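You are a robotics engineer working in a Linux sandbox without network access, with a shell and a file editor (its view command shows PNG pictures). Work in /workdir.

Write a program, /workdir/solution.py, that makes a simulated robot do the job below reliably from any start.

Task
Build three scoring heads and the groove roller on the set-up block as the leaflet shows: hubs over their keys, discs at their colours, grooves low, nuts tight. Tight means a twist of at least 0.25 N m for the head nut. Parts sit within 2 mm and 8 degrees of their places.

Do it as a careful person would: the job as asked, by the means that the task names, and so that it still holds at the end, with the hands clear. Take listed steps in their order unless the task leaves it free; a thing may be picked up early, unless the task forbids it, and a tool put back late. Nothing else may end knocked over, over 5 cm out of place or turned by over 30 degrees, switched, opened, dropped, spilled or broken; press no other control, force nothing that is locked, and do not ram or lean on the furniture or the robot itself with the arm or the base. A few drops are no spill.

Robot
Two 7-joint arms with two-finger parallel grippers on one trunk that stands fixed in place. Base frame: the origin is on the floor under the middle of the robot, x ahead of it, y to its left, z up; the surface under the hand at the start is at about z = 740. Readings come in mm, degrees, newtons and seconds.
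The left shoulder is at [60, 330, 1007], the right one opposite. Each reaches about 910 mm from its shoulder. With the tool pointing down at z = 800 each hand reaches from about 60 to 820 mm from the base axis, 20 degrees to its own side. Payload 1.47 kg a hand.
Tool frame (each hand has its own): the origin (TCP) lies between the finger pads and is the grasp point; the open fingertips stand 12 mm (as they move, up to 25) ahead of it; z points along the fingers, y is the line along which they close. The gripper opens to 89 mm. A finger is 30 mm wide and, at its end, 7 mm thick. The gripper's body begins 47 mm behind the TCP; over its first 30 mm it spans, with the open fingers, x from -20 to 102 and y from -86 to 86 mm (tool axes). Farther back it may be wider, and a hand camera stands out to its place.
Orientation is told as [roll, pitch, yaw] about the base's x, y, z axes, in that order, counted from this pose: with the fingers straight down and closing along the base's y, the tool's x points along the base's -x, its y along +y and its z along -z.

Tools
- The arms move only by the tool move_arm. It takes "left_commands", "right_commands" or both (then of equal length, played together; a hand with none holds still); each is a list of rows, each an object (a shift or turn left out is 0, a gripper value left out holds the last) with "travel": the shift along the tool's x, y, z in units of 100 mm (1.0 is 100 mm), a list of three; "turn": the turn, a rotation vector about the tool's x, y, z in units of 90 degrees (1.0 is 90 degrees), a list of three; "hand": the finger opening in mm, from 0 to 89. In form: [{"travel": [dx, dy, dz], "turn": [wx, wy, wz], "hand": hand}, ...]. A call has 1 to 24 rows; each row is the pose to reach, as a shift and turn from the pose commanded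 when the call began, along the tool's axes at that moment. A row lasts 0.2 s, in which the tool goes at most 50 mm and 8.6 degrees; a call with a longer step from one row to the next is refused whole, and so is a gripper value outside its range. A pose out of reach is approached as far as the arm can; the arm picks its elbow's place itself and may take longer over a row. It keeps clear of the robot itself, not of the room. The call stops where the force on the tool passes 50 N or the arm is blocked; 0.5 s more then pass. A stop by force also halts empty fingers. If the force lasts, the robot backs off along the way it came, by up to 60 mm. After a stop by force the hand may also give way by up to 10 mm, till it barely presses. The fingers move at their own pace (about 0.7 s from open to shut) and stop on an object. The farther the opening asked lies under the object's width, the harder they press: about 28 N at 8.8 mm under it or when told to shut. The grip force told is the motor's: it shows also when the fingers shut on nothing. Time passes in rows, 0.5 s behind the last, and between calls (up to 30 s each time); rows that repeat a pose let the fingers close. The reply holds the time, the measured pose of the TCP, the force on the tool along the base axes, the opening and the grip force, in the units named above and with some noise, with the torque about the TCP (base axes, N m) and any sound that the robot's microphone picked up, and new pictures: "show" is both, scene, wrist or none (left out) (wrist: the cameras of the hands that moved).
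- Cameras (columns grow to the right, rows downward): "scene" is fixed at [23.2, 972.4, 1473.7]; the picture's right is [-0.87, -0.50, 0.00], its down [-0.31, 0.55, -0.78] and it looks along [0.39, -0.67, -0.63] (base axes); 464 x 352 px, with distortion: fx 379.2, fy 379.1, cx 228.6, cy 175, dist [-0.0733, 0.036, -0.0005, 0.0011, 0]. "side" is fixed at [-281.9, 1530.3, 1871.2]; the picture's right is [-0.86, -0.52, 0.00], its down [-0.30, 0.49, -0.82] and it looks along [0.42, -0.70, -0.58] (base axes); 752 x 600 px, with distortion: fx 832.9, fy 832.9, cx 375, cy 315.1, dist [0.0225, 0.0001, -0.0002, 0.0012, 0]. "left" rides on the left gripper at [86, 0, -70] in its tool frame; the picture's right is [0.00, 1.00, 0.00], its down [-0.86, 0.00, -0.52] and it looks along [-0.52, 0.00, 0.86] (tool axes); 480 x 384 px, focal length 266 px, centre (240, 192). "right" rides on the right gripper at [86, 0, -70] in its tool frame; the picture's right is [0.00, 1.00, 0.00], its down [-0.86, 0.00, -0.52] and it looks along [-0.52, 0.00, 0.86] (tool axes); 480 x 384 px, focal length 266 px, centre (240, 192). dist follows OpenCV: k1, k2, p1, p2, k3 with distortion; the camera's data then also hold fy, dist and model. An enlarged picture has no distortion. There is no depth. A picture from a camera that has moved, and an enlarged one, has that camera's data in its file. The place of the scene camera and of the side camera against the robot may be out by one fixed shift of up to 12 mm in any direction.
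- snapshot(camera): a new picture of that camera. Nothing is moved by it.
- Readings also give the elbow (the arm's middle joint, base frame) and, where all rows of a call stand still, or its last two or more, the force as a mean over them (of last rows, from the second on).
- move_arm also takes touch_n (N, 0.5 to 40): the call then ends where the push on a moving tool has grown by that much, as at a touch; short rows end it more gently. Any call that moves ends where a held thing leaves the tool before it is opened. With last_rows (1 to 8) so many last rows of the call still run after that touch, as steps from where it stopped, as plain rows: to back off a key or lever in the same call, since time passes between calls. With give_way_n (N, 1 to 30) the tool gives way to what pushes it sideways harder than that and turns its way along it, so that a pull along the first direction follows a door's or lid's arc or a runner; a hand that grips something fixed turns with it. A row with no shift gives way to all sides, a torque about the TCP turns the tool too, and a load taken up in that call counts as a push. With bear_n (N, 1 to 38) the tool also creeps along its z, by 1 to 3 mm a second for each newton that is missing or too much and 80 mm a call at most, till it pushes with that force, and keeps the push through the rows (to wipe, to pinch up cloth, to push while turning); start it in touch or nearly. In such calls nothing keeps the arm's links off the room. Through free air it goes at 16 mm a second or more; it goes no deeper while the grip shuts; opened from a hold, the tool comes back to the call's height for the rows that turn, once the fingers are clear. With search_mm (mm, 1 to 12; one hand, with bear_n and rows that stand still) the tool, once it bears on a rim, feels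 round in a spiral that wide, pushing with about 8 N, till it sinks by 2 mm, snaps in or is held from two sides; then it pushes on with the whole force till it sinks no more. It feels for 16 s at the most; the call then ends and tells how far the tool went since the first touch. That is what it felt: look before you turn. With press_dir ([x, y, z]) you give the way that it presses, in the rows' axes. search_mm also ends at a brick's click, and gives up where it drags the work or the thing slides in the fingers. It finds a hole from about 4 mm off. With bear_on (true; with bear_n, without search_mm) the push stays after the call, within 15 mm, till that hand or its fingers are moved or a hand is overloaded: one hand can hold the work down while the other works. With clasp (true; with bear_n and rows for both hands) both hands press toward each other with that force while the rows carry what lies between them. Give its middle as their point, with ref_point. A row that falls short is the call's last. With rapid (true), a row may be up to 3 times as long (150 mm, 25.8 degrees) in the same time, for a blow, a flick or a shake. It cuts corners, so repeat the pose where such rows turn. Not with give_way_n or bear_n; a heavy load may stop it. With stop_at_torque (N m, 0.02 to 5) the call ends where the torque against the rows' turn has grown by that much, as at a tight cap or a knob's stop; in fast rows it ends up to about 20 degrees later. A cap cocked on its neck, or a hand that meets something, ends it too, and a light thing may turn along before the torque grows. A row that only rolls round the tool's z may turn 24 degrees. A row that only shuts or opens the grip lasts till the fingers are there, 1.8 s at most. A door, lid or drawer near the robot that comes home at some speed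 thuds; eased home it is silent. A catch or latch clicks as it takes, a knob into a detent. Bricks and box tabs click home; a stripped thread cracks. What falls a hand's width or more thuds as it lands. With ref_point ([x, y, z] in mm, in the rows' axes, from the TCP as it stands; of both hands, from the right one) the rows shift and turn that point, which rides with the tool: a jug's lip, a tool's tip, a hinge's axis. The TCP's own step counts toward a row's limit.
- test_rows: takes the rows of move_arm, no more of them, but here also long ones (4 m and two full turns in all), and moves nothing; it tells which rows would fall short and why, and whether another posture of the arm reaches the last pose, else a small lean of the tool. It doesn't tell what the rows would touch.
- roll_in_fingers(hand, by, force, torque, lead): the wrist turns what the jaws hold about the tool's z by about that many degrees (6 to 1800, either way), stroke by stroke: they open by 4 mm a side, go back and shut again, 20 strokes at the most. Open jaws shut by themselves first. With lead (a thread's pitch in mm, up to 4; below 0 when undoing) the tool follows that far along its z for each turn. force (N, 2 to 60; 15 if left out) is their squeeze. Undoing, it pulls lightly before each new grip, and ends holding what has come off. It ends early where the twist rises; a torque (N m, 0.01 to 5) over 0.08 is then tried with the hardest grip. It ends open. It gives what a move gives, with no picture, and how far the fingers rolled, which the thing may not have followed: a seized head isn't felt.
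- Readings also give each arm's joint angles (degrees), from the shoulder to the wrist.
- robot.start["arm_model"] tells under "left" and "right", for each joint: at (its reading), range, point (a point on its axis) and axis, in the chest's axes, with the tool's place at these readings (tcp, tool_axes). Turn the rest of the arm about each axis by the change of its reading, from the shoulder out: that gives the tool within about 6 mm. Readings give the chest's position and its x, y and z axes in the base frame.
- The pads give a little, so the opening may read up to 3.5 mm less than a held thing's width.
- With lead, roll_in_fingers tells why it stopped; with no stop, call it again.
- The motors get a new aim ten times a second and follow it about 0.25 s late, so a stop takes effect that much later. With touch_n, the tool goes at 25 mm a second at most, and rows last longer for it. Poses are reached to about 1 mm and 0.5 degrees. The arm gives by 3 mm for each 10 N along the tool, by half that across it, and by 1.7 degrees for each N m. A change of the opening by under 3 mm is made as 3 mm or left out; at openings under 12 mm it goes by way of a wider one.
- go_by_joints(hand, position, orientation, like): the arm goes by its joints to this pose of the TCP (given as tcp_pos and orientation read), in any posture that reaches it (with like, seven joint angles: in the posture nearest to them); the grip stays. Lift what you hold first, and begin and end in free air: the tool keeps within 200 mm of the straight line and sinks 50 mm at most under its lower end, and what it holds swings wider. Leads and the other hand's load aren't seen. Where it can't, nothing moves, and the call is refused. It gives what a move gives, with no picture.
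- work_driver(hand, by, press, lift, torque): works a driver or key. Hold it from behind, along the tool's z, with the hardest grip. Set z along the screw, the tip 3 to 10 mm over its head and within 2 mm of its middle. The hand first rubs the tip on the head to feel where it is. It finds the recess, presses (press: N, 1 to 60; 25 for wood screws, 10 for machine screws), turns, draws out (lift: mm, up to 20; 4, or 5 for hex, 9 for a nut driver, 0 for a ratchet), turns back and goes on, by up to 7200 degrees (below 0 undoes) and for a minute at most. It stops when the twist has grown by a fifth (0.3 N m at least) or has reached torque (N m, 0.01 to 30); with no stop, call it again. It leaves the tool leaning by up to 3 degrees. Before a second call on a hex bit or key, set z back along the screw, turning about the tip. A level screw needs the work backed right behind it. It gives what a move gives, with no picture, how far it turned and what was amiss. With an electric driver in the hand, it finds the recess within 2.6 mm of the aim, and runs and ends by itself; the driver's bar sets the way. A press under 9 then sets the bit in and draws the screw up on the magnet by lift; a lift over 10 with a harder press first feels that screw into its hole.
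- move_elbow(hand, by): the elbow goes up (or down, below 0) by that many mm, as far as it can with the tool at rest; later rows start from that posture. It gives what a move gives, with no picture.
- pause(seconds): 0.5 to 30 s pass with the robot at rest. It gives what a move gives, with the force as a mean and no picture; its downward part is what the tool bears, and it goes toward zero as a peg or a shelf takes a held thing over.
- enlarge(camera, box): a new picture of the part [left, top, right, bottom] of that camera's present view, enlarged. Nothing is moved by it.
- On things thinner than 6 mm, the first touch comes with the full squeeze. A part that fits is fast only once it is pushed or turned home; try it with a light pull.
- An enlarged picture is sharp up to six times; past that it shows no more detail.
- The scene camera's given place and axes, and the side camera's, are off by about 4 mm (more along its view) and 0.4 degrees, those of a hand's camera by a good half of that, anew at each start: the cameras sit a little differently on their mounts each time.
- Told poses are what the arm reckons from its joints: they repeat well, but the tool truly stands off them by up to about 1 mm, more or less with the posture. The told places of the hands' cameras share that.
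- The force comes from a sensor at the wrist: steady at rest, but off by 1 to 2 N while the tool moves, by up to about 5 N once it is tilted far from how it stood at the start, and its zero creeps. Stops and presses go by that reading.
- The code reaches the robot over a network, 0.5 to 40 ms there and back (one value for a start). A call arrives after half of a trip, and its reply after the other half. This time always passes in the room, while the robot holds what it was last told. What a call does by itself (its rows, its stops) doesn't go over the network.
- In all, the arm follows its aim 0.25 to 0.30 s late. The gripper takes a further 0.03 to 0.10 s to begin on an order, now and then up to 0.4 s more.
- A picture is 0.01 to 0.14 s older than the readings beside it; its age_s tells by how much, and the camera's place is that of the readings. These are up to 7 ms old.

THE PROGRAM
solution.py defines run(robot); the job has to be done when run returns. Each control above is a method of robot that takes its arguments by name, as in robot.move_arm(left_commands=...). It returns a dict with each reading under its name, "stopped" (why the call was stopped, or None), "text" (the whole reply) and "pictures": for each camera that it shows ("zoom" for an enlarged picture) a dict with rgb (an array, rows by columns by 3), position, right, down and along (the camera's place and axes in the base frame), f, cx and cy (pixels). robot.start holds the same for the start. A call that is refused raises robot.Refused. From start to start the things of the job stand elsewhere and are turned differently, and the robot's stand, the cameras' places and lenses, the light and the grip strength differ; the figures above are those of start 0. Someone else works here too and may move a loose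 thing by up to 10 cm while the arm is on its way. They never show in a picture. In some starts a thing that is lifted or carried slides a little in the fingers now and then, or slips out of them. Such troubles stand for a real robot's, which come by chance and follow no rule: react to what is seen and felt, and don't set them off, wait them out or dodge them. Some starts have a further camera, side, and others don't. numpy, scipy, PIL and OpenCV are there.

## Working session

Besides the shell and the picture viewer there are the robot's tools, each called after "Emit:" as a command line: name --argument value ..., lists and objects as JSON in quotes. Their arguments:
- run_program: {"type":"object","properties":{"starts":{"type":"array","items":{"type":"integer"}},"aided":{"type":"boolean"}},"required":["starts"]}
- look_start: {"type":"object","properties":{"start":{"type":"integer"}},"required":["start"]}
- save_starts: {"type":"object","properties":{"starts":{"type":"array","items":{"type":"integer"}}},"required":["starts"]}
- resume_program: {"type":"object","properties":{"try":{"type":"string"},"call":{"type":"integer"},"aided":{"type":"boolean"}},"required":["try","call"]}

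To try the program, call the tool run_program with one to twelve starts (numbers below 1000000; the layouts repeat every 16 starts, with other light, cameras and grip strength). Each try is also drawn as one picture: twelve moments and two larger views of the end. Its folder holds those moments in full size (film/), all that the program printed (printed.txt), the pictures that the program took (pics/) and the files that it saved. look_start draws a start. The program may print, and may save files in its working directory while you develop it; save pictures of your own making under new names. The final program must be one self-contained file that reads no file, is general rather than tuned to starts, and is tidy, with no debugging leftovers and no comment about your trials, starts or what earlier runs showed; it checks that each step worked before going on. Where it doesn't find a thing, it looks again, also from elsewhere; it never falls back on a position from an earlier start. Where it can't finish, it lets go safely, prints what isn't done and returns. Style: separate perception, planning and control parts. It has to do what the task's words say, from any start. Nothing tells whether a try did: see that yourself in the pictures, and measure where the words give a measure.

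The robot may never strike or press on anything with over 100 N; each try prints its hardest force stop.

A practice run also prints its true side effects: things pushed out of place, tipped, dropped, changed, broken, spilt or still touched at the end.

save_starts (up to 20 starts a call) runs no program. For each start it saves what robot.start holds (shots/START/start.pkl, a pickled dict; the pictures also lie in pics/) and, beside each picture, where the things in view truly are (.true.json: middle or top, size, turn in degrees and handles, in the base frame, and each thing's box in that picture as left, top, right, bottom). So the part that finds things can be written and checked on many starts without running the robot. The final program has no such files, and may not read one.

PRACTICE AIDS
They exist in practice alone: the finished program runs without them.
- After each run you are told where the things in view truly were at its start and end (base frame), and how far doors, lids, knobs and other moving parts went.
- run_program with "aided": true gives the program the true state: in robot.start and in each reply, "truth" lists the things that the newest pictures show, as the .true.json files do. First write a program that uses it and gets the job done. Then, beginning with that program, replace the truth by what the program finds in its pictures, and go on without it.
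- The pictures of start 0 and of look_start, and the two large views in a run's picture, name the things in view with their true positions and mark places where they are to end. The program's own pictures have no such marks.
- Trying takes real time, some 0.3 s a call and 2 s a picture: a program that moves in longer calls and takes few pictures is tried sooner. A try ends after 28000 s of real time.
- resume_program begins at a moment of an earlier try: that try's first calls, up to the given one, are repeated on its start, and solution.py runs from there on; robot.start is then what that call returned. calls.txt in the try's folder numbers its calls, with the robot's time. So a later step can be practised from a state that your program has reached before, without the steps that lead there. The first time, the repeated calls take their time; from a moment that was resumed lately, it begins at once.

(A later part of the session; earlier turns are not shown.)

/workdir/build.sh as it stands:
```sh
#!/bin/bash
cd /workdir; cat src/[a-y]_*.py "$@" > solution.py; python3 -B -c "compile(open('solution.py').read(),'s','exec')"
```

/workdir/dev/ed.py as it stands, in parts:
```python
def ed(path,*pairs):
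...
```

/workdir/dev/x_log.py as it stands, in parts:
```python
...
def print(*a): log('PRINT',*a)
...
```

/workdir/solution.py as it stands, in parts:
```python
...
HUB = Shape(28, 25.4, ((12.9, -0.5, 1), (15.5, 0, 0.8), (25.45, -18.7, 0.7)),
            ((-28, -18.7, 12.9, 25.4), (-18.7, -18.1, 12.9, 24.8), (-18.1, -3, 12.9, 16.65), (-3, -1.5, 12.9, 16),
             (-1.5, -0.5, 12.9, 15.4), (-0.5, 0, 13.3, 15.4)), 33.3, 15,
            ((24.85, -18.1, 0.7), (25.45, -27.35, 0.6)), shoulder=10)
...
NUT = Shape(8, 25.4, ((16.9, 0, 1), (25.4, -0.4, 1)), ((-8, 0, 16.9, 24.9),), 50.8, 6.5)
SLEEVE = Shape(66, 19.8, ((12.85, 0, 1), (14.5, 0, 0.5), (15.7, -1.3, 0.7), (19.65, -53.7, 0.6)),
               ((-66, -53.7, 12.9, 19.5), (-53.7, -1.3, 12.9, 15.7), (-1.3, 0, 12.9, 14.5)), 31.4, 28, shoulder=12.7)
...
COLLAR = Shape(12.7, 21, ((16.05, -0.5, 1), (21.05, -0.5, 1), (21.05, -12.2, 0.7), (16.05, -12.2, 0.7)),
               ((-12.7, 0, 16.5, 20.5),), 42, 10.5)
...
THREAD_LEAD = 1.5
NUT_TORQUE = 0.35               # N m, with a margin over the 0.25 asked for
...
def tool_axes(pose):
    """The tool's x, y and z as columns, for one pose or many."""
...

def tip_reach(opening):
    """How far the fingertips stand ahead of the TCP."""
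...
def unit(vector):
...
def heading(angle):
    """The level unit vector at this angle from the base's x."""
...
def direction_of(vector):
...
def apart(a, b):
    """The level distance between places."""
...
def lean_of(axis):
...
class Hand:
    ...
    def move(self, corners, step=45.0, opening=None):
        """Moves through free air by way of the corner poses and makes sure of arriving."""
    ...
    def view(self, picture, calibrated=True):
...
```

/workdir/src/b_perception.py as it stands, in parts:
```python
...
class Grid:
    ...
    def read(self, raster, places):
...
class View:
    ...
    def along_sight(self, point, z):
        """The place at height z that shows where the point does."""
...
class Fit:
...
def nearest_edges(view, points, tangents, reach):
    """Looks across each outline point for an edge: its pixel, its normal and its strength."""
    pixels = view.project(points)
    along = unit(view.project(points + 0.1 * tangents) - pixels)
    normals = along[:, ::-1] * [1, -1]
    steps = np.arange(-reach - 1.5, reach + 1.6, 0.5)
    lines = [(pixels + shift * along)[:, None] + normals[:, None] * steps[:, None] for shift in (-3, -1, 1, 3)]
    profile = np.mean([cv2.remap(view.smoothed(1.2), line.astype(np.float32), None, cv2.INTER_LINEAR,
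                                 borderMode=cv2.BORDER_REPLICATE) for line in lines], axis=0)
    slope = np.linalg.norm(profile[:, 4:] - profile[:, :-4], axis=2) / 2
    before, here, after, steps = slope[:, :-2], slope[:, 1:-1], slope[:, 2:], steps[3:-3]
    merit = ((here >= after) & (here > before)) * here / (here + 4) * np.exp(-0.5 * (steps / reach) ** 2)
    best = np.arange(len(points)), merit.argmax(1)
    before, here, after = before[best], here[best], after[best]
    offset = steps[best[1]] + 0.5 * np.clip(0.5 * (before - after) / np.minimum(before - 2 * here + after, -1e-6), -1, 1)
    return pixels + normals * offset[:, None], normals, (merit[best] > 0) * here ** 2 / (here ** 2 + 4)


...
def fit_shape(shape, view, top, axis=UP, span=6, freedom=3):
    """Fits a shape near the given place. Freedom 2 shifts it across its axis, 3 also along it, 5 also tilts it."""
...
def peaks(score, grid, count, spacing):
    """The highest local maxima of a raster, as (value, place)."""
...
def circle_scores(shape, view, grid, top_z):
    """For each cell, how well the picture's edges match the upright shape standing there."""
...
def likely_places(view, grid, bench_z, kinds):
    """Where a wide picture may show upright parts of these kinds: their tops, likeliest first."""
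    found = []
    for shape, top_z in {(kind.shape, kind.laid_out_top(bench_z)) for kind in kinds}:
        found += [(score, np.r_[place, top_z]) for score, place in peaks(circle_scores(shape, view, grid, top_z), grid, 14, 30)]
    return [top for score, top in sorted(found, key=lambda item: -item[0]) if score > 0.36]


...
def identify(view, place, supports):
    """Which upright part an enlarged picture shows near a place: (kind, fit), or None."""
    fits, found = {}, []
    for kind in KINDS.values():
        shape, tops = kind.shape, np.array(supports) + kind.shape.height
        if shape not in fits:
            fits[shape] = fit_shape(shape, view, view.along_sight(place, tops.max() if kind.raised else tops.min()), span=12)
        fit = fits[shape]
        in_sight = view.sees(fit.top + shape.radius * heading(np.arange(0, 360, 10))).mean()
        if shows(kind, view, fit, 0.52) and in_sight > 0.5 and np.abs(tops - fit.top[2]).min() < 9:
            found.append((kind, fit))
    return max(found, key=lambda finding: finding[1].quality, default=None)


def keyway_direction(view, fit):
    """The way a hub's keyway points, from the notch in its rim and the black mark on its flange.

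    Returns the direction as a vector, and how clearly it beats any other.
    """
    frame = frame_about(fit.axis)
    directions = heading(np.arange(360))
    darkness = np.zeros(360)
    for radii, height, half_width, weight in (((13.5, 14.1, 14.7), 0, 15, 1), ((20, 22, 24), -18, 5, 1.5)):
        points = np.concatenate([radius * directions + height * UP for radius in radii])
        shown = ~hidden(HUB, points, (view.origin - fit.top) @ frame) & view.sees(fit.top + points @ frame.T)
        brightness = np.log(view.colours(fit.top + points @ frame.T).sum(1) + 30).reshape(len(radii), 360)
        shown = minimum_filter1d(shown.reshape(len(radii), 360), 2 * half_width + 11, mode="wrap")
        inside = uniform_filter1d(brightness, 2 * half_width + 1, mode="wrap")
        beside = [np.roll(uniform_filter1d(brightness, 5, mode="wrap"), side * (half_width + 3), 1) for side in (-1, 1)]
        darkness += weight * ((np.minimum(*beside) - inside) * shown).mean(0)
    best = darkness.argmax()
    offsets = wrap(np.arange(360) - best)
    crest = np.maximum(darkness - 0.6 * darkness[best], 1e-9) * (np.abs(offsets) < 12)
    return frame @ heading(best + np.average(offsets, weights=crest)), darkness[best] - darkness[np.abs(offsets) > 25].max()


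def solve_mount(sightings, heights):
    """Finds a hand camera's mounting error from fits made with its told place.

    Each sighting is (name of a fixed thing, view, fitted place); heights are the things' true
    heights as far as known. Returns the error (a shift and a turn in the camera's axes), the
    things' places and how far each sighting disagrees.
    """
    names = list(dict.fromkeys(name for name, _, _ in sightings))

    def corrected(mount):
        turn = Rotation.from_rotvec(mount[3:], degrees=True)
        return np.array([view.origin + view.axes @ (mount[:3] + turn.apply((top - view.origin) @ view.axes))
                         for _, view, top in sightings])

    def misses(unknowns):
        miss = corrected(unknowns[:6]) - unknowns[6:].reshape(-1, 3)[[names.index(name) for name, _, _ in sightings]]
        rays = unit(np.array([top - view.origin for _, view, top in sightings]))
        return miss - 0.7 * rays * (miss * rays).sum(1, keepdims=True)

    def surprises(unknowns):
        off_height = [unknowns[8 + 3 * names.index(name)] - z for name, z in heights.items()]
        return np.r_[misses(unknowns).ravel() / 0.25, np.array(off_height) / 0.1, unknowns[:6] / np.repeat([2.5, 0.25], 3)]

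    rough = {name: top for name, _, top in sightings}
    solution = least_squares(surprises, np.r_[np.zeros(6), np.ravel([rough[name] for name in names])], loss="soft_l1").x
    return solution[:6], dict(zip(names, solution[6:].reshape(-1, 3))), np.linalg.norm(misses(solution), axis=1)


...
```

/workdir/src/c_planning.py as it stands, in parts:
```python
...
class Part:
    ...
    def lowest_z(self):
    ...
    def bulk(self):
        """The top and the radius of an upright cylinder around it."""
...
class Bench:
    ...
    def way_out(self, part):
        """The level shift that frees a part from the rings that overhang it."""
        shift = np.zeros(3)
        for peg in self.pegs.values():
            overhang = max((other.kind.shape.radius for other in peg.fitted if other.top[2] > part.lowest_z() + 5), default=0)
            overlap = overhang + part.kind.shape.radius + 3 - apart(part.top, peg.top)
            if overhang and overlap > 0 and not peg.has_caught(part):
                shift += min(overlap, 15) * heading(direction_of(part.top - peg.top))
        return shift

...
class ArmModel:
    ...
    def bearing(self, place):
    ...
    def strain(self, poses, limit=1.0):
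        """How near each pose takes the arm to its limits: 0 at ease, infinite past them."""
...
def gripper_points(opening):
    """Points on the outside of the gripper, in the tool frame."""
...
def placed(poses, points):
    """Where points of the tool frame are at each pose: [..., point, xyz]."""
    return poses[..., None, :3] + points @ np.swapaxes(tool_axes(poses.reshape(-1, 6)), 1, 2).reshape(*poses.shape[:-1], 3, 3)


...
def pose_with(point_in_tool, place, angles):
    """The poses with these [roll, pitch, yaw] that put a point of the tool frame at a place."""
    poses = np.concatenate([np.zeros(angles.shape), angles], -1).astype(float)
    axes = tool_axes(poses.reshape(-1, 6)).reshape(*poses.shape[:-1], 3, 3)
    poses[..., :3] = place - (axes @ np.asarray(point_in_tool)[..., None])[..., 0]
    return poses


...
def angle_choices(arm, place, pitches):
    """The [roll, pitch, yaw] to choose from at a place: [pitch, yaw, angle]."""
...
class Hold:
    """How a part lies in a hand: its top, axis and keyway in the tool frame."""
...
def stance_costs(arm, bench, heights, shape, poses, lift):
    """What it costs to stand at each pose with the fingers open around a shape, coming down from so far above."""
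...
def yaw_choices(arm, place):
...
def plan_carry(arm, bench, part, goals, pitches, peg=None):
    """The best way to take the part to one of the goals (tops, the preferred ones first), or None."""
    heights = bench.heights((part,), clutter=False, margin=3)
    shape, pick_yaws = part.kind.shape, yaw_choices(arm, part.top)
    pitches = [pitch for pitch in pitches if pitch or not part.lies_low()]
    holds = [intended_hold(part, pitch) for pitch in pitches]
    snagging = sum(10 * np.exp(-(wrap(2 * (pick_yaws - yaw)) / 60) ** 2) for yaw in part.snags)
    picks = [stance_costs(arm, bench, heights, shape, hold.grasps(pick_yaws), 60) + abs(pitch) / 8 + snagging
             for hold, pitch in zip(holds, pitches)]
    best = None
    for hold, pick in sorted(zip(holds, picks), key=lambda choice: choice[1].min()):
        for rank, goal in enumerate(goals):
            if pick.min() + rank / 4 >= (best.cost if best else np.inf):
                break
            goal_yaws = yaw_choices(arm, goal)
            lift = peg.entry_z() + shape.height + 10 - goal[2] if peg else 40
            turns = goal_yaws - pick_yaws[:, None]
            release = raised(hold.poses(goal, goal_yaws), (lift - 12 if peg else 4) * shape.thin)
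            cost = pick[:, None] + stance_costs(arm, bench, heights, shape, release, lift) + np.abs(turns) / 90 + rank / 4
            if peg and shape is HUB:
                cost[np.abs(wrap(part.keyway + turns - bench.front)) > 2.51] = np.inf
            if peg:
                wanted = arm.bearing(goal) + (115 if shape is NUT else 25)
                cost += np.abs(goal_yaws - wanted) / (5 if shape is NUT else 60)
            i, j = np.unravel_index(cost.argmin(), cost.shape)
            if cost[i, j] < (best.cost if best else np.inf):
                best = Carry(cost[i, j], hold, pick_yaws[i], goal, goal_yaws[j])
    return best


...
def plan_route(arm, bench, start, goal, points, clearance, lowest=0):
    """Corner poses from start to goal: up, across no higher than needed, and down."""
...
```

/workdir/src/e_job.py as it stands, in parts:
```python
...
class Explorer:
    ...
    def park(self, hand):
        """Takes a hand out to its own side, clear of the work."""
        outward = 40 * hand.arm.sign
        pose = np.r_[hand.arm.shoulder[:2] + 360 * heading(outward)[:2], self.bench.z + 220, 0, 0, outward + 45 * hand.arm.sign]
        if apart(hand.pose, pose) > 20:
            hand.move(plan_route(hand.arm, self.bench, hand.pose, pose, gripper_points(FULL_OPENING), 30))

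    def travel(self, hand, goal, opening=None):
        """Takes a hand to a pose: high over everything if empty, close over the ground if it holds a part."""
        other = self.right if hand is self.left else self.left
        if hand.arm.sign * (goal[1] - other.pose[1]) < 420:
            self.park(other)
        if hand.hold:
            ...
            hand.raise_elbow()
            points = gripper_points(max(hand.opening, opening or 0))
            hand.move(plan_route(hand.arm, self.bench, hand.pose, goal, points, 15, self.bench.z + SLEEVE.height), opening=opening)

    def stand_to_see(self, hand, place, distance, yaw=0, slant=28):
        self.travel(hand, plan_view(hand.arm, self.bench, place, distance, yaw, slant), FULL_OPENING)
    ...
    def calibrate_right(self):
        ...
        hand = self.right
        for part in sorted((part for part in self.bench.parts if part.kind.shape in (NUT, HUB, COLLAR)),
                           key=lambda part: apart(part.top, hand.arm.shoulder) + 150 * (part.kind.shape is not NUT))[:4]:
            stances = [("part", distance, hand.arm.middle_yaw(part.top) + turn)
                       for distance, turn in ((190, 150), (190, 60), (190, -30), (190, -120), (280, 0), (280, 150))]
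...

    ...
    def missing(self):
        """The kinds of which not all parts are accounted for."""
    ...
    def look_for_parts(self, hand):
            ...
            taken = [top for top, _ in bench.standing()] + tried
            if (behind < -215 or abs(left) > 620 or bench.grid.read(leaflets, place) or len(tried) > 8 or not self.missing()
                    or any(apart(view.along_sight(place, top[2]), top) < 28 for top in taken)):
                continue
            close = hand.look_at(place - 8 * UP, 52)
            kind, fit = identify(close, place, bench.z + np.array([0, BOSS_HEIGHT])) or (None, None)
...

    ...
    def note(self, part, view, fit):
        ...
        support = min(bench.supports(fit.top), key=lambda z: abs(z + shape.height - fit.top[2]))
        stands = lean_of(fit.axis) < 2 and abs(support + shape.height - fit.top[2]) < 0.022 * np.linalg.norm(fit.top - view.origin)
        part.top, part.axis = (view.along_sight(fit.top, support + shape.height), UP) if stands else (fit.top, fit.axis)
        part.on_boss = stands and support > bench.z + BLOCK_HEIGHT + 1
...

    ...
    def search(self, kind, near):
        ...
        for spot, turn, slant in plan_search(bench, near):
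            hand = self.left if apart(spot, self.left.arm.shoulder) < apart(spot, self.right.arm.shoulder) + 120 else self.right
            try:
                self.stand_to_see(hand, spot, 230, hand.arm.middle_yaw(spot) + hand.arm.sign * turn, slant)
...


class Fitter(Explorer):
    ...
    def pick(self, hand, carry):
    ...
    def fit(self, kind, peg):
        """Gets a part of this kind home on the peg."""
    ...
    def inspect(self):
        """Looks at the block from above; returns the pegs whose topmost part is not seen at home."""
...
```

```bash
cd /workdir && sed -n 260,520p src/e_job.py; cat dev/ed.py
```

```text
            if vacant is None:
                unseen.append(part)
            elif vacant:
                self.check_place(hand, part, 12)
        return unseen

    def check_way(self, hand, carry):
        """Looks from above whether the parts beside a carry's way are where they were."""
        unseen = [part for part in self.bench.near_way(carry.hold.part.top, carry.goal) if part is not carry.hold.part]
        while unseen:
            middle = np.mean([part.top for part in unseen], axis=0)
            aim = min(unseen, key=lambda part: apart(part.top, middle))
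            self.stand_to_see(hand, aim.top, 280, carry.pick_yaw)
            unseen = [part for part in self.check_others(hand, unseen) if part is not aim]

    def reach_for(self, hand, hold, yaw):
        """Brings the open fingers around a part, looking at it on the way."""
        part = hold.part
        shape = part.kind.shape
        hover = shape.grip_depth + 22 + shape.radius * np.hypot(*part.axis[:2])
        self.travel(hand, raised(hold.grasps(yaw), hover), shape.approach_opening)
        self.check_place(hand, part, 12)
        self.check_others(hand, self.bench.near_way(part.top, part.top))
        hand.settle(raised(hold.grasps(yaw), hover - 12), within=0.7)
        if hand.lower(hand.pose[2] - hold.grasps(yaw)[2], 3, 4) > 2.5:
            part.snags.append(yaw)
            raise Setback(f"the fingers met something beside the {part.kind.name}")
        self.check_place(hand, part, 4)
        if np.linalg.norm(hold.grasps(yaw)[:3] - hand.pose[:3]) > 4:
            raise Setback(f"the {part.kind.name} is not between the fingers")

    def pick(self, hand, carry):
        part = carry.hold.part
        self.check_way(hand, carry)
        self.reach_for(hand, carry.hold, carry.pick_yaw)
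        axes = tool_axes(hand.pose)
        keyway = None if part.keyway is None else frame_about(part.axis) @ heading(part.keyway) @ axes
        hand.hold = Hold(part, (part.top - hand.pose[:3]) @ axes * [1, 0, 1], unit(part.axis @ axes * [1, 0, 1]), keyway)
        self.bench.parts.remove(part)
        hand.set_opening(part.kind.shape.grip_width - 10)
        way_out = self.bench.way_out(part)
        if way_out.any():
            hand.shift(np.r_[way_out + UP, 0, 0, 0], 3, touch_n=10)
        hand.lower(-8, 4, 20)
        hand.check_grip()

    def measure_hold(self, hand):
        """Looks how the part really lies between the fingers; tells whether it could be made out."""
        hand.check_grip()
        hold, pose = hand.hold, hand.pose
        shape, axes = hold.part.kind.shape, tool_axes(pose)
        view = hand.look_at(hold.part.top - hold.part.axis * shape.height / 3, shape.extent + 12)
        fit = fit_held(shape, view, hold.part.top, hold.part.axis, hinge=axes[:, 1])
        if fit.quality < (0.42 if shape.matt else 0.5):
            return False
        hold.top, hold.axis = (fit.top - pose[:3]) @ axes, fit.axis @ axes
        if shape is HUB:
            keyway, clearness = keyway_direction(view, fit)
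            if clearness > 0.4 and keyway @ axes @ hold.keyway > np.cos(np.radians(25)):
                hold.keyway = keyway @ axes
        return True

    def let_go(self, hand, resting_top):
        """Opens the fingers, lifts them clear and looks whether the part has come to rest as meant."""
        hold, part = hand.hold, hand.hold.part
        if hold.keyway is not None:
            part.keyway = direction_of(tool_axes(hand.pose) @ hold.keyway)
        part.top, part.axis, hand.hold = resting_top, UP, None
        self.bench.parts.append(part)
        hand.set_opening(part.kind.shape.approach_opening)
        hand.move(raised(hand.pose, part.kind.shape.grip_depth + 22), step=15)
        self.check_place(hand, part, 4)

    def set_down(self, hand, top, yaw):
        """Stands the held part on the bench."""
        hold = hand.hold
        self.travel(hand, raised(hold.poses(top, yaw), 10))
        if self.measure_hold(hand):
            hand.settle(raised(hold.poses(top, yaw), 7), within=1)
            hand.lower(16, 1.5, 3)
        else:
            hand.lower(20, 1.5, 15)     # firmly, which rights a part that has swung between the pads
        hand.check_grip()
        self.let_go(hand, np.r_[hold.part.top[:2], top[2]])

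    def bring_nearer(self, part, peg):
        """Stands a part upright where the left hand can take it well, with either hand."""
        spots = plan_set_down_spots(self.bench, part, peg.top, self.left.arm)
        pitches = (0, -8, -15, 8, 20, 30, 38, 45) if lean_of(part.axis) < 45 else (-30, -22, 45, 52, 60, 68, 75)
        carries = {hand: plan_carry(hand.arm, self.bench, part, spots, pitches) for hand in (self.right, self.left)}
        hand = min(carries, key=lambda hand: carries[hand].cost if carries[hand] else np.inf)
        if carries[hand] is None:
            raise Setback(f"the {part.kind.name} cannot be gripped where it is")
        if not hand.calibrated:
            self.calibrate_right()
        self.pick(hand, carries[hand])
        self.set_down(hand, carries[hand].goal, carries[hand].goal_yaw)

    def pose_over_peg(self, hold, peg, yaw, gap, offset=(0, 0, 0)):
        if hold.keyway is not None:
            yaw += wrap(self.bench.front - hold.keyway_at_yaw_zero() - yaw) + offset[2]
        return hold.poses(np.r_[peg.top[:2] + offset[:2], peg.entry_z() + hold.part.kind.shape.height + gap], yaw)

    def slide_on(self, hand, peg, yaw):
        """Lowers the held part over the peg: a thin ring or a nut onto the neck's cone, anything else all the way."""
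        hold = hand.hold
        shape = hold.part.kind.shape
        self.travel(hand, self.pose_over_peg(hold, peg, yaw, 9))
        end_z = peg.entry_z() + shape.height - 3 if shape is NUT else peg.seat(shape)[2]
        slack = 1.5 if shape in (HUB, NUT) else 5
        for offset in ((0, 0, 0), (0, 0, 0), (1, 0, 3), (-1, 0, -3), (0, 1, 6), (0, -1, -6)):
            if not self.measure_hold(hand) or lean_of(hold.part.axis) > 20:
                break
            hand.settle(self.pose_over_peg(hold, peg, yaw, 2, offset))
            if shape.thin:
                hand.lower(3.8, 1, 2.5)
                return hand.check_grip()
            for force in (5, 10):
                hand.lower(placed(hand.pose, hold.top[None])[0, 2] - end_z + 2, 1.5, force)
                hand.check_grip()
                if hold.part.top[2] < end_z + slack:
                    return
            hand.move(raised(hand.pose, peg.entry_z() + shape.height + 6 - hold.part.top[2]), step=4)
        raise Setback(f"the {hold.part.kind.name} does not go on the {peg.name} peg")

    def tighten(self, hand, peg):
        """Runs down the nut that the fingers are around until the twist has risen, keeping them level with it."""
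        nut, seat, bout = hand.hold.part, peg.seat(NUT), 440
        for _ in range(7):
            hand.reply = self.robot.roll_in_fingers(hand=hand.side, by=bout, force=15, torque=NUT_TORQUE, lead=THREAD_LEAD)
            if hand.reply["stopped"]:
                break
            nut.top = np.r_[seat[:2], max(nut.top[2] - THREAD_LEAD * bout / 360, seat[2] + 0.7)]
            hand.settle(intended_hold(nut, 0).poses(nut.top, hand.pose[5]), within=0.6)
        peg.tight = "torque asked for" in (hand.reply["stopped"] or "")

    def press_home(self, hand, part, peg):
        """Pushes a ring that hangs on the hub's neck down, with a fingertip on either side of the neck."""
        opening = HUB.grip_width + 5
        yaws = yaw_choices(hand.arm, peg.top)
        poses = pose_with([0, 0, tip_reach(opening)], np.r_[peg.top[:2], part.bulk()[0][2] + 6], angle_choices(hand.arm, peg.top, [0])[0])
        across_slope = np.abs(np.cos(np.radians(yaws - direction_of(part.axis))))
        pose = poses[np.argmin(hand.arm.strain(poses) + 2 * across_slope + np.abs(yaws - hand.arm.bearing(peg.top) - 25) / 120)]
        self.travel(hand, pose, opening)
        hand.settle(pose)
        hand.lower(part.bulk()[0][2] + 8 - peg.seat(part.kind.shape)[2], 1.5, 8)
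        hand.move(raised(pose, 10), step=15)
        hand.set_opening(FULL_OPENING)
        part.top, part.axis = peg.seat(part.kind.shape), UP
        self.check_place(hand, part, 3)

    def advance(self, part, peg):
        """Takes a part one step further: nearer to its peg, onto it, or home on it."""
        hand, shape = self.left, part.kind.shape
        if shape.thin and peg.has_caught(part):
            return self.press_home(hand, part, peg)
        pitches = (0,) if shape is NUT else (0, -8, -15, 8)
        carry = plan_carry(hand.arm, self.bench, part, [peg.seat(shape)], pitches, peg)
        if carry is None:
            return self.bring_nearer(part, peg)
        if shape is NUT and peg.has_caught(part) and lean_of(part.axis) < 3:
            self.reach_for(hand, carry.hold, carry.goal_yaw)
            hand.hold = carry.hold
            self.bench.parts.remove(part)
        else:
            self.pick(hand, carry)
            self.slide_on(hand, peg, carry.goal_yaw)
        if shape is NUT:
            self.tighten(hand, peg)
        self.let_go(hand, peg.seat(shape))

    def put_aside(self, hand):
        """Stands the held part on the nearest free spot."""
        part = hand.hold.part
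        yaws = hand.pose[5] + np.array([0, -20, 20, -45, 45, -90, 90])
        for spot in plan_set_down_spots(self.bench, part, part.top, self.left.arm):
            poses = raised(hand.hold.poses(spot, yaws), 4)
            costs = stance_costs(hand.arm, self.bench, self.bench.heights(clutter=False), part.kind.shape, poses, 30)
            if np.isfinite(costs.min()):
                return self.set_down(hand, spot, yaws[(costs + np.abs(yaws - yaws[0]) / 90).argmin()])

    def recover(self, hand):
        """After a setback, leaves a hand empty and clear of everything."""
        if hand.hold and hand.is_holding():
            try:
                self.put_aside(hand)
            except Setback as setback:
                print(f"While putting a part aside: {setback}")
        if hand.hold:
            if hand.is_holding():
                hand.lower(100, 3, 3)
                hand.set_opening(hand.hold.part.kind.shape.approach_opening)
            hand.hold.part.top = placed(hand.pose, hand.hold.top[None])[0]
            self.bench.lost.append(hand.hold.part)
            hand.hold = None
        self.rise(hand)

    def fit(self, kind, peg):
        """Gets a part of this kind home on the peg."""
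        bench = self.bench
        for _ in range(self.ATTEMPTS):
            try:
                while bench.lost:
                    part = bench.lost.pop()
                    self.search(part.kind, part.top)
                if not any(part.kind is kind for part in bench.parts):
                    self.search(kind, bench.beside_block(270, -350))
                part = min((part for part in bench.parts if part.kind is kind), key=lambda part: apart(part.top, peg.top))
                if peg.is_home(part) and (peg.tight or kind.shape is not NUT):
                    bench.parts.remove(part)
                    peg.fitted.append(Part(kind, peg.seat(kind.shape)))
                    return
                self.advance(part, peg)
            except (Setback, self.robot.Refused) as setback:
                print(f"{kind.name.capitalize()} for the {peg.name} peg: {setback}")
                for hand in (self.left, self.right):
                    self.recover(hand)
        raise Impasse(f"the {kind.name} could not be fitted")

    def inspect(self):
        """Looks at the block from above; returns the pegs whose topmost part is not seen at home."""
        self.stand_to_see(self.left, self.bench.beside_block(30, 0, 50), 260, yaw=20)
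        return [peg for peg in self.bench.pegs.values() if not self.sight(self.left, peg.fitted[-1], span=2)]

    def withdraw(self):
        """Leaves both hands empty and well above the bench."""
        for hand in (self.right, self.left):
            try:
                self.recover(hand)
                if hand.pose[2] < self.bench.z + 220:
                    self.park(hand)
            except (Setback, self.robot.Refused) as problem:
                print(f"The {hand.side} hand could not be drawn back: {problem}")


def leaflet_steps():
    """(kind, peg) in the leaflet's order."""
    layers = ("hub", "washer", "{} disc", "washer", "nut")
    heads = [(layer.format(colour), colour) for layer in layers for colour in COLOURS]
    return heads + [(name, "tall") for name in ("sleeve", "roller", "collar")]


def run(robot):
    fitter, steps = Fitter(robot), leaflet_steps()
    try:
        fitter.find_block()
        fitter.survey()
        while steps:
            name, peg = steps[0]
            fitter.fit(KINDS[name], fitter.bench.pegs[peg])
            steps.pop(0)
        for peg in fitter.inspect():
            print(f"Not confirmed: the {peg.fitted[-1].kind.name} on the {peg.name} peg")
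    except Exception as problem:    # whatever it is, the hands have to let go and draw back
        undone = ", ".join(f"{name} on the {peg} peg" for name, peg in steps) or "the last look"
        print(f"Stopped: {problem!r}. Not done: {undone}")
    else:
        print("All parts are fitted.")
    fitter.withdraw()
def ed(path,*pairs):
    p='/workdir/src/'+path if not path.startswith('/') else path; s=open(p).read()
    for a,b in zip(pairs[::2],pairs[1::2]):
        assert s.count(a)==1,(s.count(a),a); s=s.replace(a,b)
    open(p,'w').write(s)
def block(path,start,end,new):
    p='/workdir/src/'+path; s=open(p).read(); assert s.count(start)==1,(s.count(start),start)
    a=s.index(start); b=s.index(end,a+len(start)) if end else len(s); open(p,'w').write(s[:a]+new+s[b:])
```

```bash
cd /workdir && cp -r src /tmp/src_backup && cat > /tmp/e.py <<'EOF'
exec(open('dev/ed.py').read())
ed('b_perception.py',
"""    offset = steps[best[1]] + 0.5 * np.clip(0.5 * (before - after) / np.minimum(before - 2 * here + after, -1e-6), -1, 1)
""",
"""    curvature = np.minimum(before - 2 * here + after, -1e-6)
    offset = steps[best[1]] + 0.5 * np.clip(0.5 * (before - after) / curvature, -1, 1)
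""",
"""        found += [(score, np.r_[place, top_z]) for score, place in peaks(circle_scores(shape, view, grid, top_z), grid, 14, 30)]
""",
"""        scores = circle_scores(shape, view, grid, top_z)
        found += [(score, np.r_[place, top_z]) for score, place in peaks(scores, grid, 14, 30)]
""",
"""            fits[shape] = fit_shape(shape, view, view.along_sight(place, tops.max() if kind.raised else tops.min()), span=12)
""",
"""            guess = view.along_sight(place, tops.max() if kind.raised else tops.min())
            fits[shape] = fit_shape(shape, view, guess, span=12)
""",
"""    return frame @ heading(best + np.average(offsets, weights=crest)), darkness[best] - darkness[np.abs(offsets) > 25].max()
""",
"""    clearness = darkness[best] - darkness[np.abs(offsets) > 25].max()
    return frame @ heading(best + np.average(offsets, weights=crest)), clearness
""",
"""        return np.r_[misses(unknowns).ravel() / 0.25, np.array(off_height) / 0.1, unknowns[:6] / np.repeat([2.5, 0.25], 3)]
""",
"""        off_mount = unknowns[:6] / np.repeat([2.5, 0.25], 3)
        return np.r_[misses(unknowns).ravel() / 0.25, np.array(off_height) / 0.1, off_mount]
""",
"""    solution = least_squares(surprises, np.r_[np.zeros(6), np.ravel([rough[name] for name in names])], loss="soft_l1").x
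""",
"""    guess = np.r_[np.zeros(6), np.ravel([rough[name] for name in names])]
    solution = least_squares(surprises, guess, loss="soft_l1").x
""")
ed('c_planning.py',
"""            overhang = max((other.kind.shape.radius for other in peg.fitted if other.top[2] > part.lowest_z() + 5), default=0)
""",
"""            above = [other for other in peg.fitted if other.top[2] > part.lowest_z() + 5]
            overhang = max((other.kind.shape.radius for other in above), default=0)
""",
"""    return poses[..., None, :3] + points @ np.swapaxes(tool_axes(poses.reshape(-1, 6)), 1, 2).reshape(*poses.shape[:-1], 3, 3)
""",
"""    axes = tool_axes(poses.reshape(-1, 6)).reshape(*poses.shape[:-1], 3, 3)
    return poses[..., None, :3] + points @ np.swapaxes(axes, -1, -2)
""",
"""            cost = pick[:, None] + stance_costs(arm, bench, heights, shape, release, lift) + np.abs(turns) / 90 + rank / 4
""",
"""            place = stance_costs(arm, bench, heights, shape, release, lift)
            cost = pick[:, None] + place + np.abs(turns) / 90 + rank / 4
""")
ed('e_job.py',
"""        pose = np.r_[hand.arm.shoulder[:2] + 360 * heading(outward)[:2], self.bench.z + 220, 0, 0, outward + 45 * hand.arm.sign]
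""",
"""        place = hand.arm.shoulder + 360 * heading(outward)
        pose = np.r_[place[:2], self.bench.z + 220, 0, 0, outward + 45 * hand.arm.sign]
""",
"""            points = gripper_points(max(hand.opening, opening or 0))
            hand.move(plan_route(hand.arm, self.bench, hand.pose, goal, points, 15, self.bench.z + SLEEVE.height), opening=opening)
""",
"""            points = gripper_points(max(hand.opening, opening or 0))
            route = plan_route(hand.arm, self.bench, hand.pose, goal, points, 15, self.bench.z + SLEEVE.height)
            hand.move(route, opening=opening)
""",
"""        for part in sorted((part for part in self.bench.parts if part.kind.shape in (NUT, HUB, COLLAR)),
                           key=lambda part: apart(part.top, hand.arm.shoulder) + 150 * (part.kind.shape is not NUT))[:4]:
""",
"""        targets = [part for part in self.bench.parts if part.kind.shape in (NUT, HUB, COLLAR)]
        targets.sort(key=lambda part: apart(part.top, hand.arm.shoulder) + 150 * (part.kind.shape is not NUT))
        for part in targets[:4]:
""",
"""            if (behind < -215 or abs(left) > 620 or bench.grid.read(leaflets, place) or len(tried) > 8 or not self.missing()
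                    or any(apart(view.along_sight(place, top[2]), top) < 28 for top in taken)):
                continue
""",
"""            if len(tried) > 8 or not self.missing():
                break
            if (behind < -215 or abs(left) > 620 or bench.grid.read(leaflets, place)
                    or any(apart(view.along_sight(place, top[2]), top) < 28 for top in taken)):
                continue
""",
"""        stands = lean_of(fit.axis) < 2 and abs(support + shape.height - fit.top[2]) < 0.022 * np.linalg.norm(fit.top - view.origin)
""",
"""        depth_doubt = 0.022 * np.linalg.norm(fit.top - view.origin)
        stands = lean_of(fit.axis) < 2 and abs(support + shape.height - fit.top[2]) < depth_doubt
""",
"""            hand = self.left if apart(spot, self.left.arm.shoulder) < apart(spot, self.right.arm.shoulder) + 120 else self.right
""",
"""            suits_left = apart(spot, self.left.arm.shoulder) < apart(spot, self.right.arm.shoulder) + 120
            hand = self.left if suits_left else self.right
""",
"""        hand.hold = Hold(part, (part.top - hand.pose[:3]) @ axes * [1, 0, 1], unit(part.axis @ axes * [1, 0, 1]), keyway)
""",
"""        centred = np.array([1, 0, 1])   # the closing pads bring the part midway between them
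        hand.hold = Hold(part, (part.top - hand.pose[:3]) @ axes * centred, unit(part.axis @ axes * centred), keyway)
""",
"""            hand.reply = self.robot.roll_in_fingers(hand=hand.side, by=bout, force=15, torque=NUT_TORQUE, lead=THREAD_LEAD)
""",
"""            hand.reply = self.robot.roll_in_fingers(hand=hand.side, by=bout, force=15, torque=NUT_TORQUE,
                                                    lead=THREAD_LEAD)
""",
"""        yaws = yaw_choices(hand.arm, peg.top)
        poses = pose_with([0, 0, tip_reach(opening)], np.r_[peg.top[:2], part.bulk()[0][2] + 6], angle_choices(hand.arm, peg.top, [0])[0])
        across_slope = np.abs(np.cos(np.radians(yaws - direction_of(part.axis))))
        pose = poses[np.argmin(hand.arm.strain(poses) + 2 * across_slope + np.abs(yaws - hand.arm.bearing(peg.top) - 25) / 120)]
""",
"""        angles = angle_choices(hand.arm, peg.top, [0])[0]
        poses = pose_with([0, 0, tip_reach(opening)], np.r_[peg.top[:2], part.bulk()[0][2] + 6], angles)
        across_slope = np.abs(np.cos(np.radians(angles[:, 2] - direction_of(part.axis))))
        wrist_turn = np.abs(angles[:, 2] - hand.arm.bearing(peg.top) - 25)
        pose = poses[np.argmin(hand.arm.strain(poses) + 2 * across_slope + wrist_turn / 120)]
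""",
"""                part = min((part for part in bench.parts if part.kind is kind), key=lambda part: apart(part.top, peg.top))
""",
"""                choices = [part for part in bench.parts if part.kind is kind]
                part = min(choices, key=lambda part: apart(part.top, peg.top))
""",
"""        for peg in fitter.inspect():
            print(f"Not confirmed: the {peg.fitted[-1].kind.name} on the {peg.name} peg")
    except""",
"""        doubtful = fitter.inspect()
    except""",
"""        print("All parts are fitted.")
""",
"""        unconfirmed = ", ".join(f"{peg.fitted[-1].kind.name} on the {peg.name} peg" for peg in doubtful)
        print(f"Fitted, but not confirmed by the last look: {unconfirmed}" if doubtful else "All parts are fitted.")
""")
EOF
python3 /tmp/e.py && ./build.sh && awk 'length>120{print FILENAME": "FNR": "length}' solution.py; wc -l solution.py; python3 -m pyflakes solution.py 2>&1 | head; tail -22 solution.py; grep -n -i -E "open\(|pickle|truth|start [0-9]|debug|trial" solution.py
```

```text
1681 solution.py
python3.13: No module named pyflakes
    layers = ("hub", "washer", "{} disc", "washer", "nut")
    heads = [(layer.format(colour), colour) for layer in layers for colour in COLOURS]
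    return heads + [(name, "tall") for name in ("sleeve", "roller", "collar")]


def run(robot):
    fitter, steps = Fitter(robot), leaflet_steps()
    try:
        fitter.find_block()
        fitter.survey()
        while steps:
            name, peg = steps[0]
            fitter.fit(KINDS[name], fitter.bench.pegs[peg])
            steps.pop(0)
        doubtful = fitter.inspect()
    except Exception as problem:    # whatever it is, the hands have to let go and draw back
        undone = ", ".join(f"{name} on the {peg} peg" for name, peg in steps) or "the last look"
        print(f"Stopped: {problem!r}. Not done: {undone}")
    else:
        unconfirmed = ", ".join(f"{peg.fitted[-1].kind.name} on the {peg.name} peg" for peg in doubtful)
        print(f"Fitted, but not confirmed by the last look: {unconfirmed}" if doubtful else "All parts are fitted.")
    fitter.withdraw()
```

```bash
cd /workdir && ./build.sh && wc -l solution.py && awk 'length>120' solution.py | wc -l && md5sum solution.py && ls runs | tail -8 && python3 -B - <<'EOF'
import ast,builtins,symtable
src=open('solution.py').read()
top=symtable.symtable(src,'s','exec')
defined={s.get_name() for s in top.get_symbols() if s.is_assigned() or s.is_imported() or s.is_namespace()}
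def walk(t):
    for s in t.get_symbols():
        if s.is_global() and s.is_referenced() and s.get_name() not in defined and not hasattr(builtins,s.get_name()):
            print('undefined',t.get_name(),s.get_name())
        if t.get_type()=='function' and s.is_local() and not s.is_referenced() and not s.is_parameter() and s.get_name()!='_' and not any(s.get_name() in [x.get_name() for x in c.get_symbols()] for c in t.get_children()):
            print('unused',t.get_name(),s.get_name())
    for c in t.get_children(): walk(c)
walk(top)
EOF
```

```text
1681 solution.py
0
f66a9cf203ccf7e93175b65c8f2c76fc  solution.py
025_start114
025_start117
026_start0
026_start107
026_start114
027_start107
027_start114
028_start113
unused finger_corners inner
unused hidden radius
unused hidden height
unused fit_held pivot
unused peaks places
unused circle_scores circle
unused keyway_direction directions
unused keyway_direction height
unused solve_mount rough
unused corrected turn
unused near_way way
unused plan_carry snagging
unused plan_route inward
unused plan_route sideways
unused plan_route back
unused plan_route level
unused missing known
unused bring_nearer spots
unused bring_nearer pitches
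```

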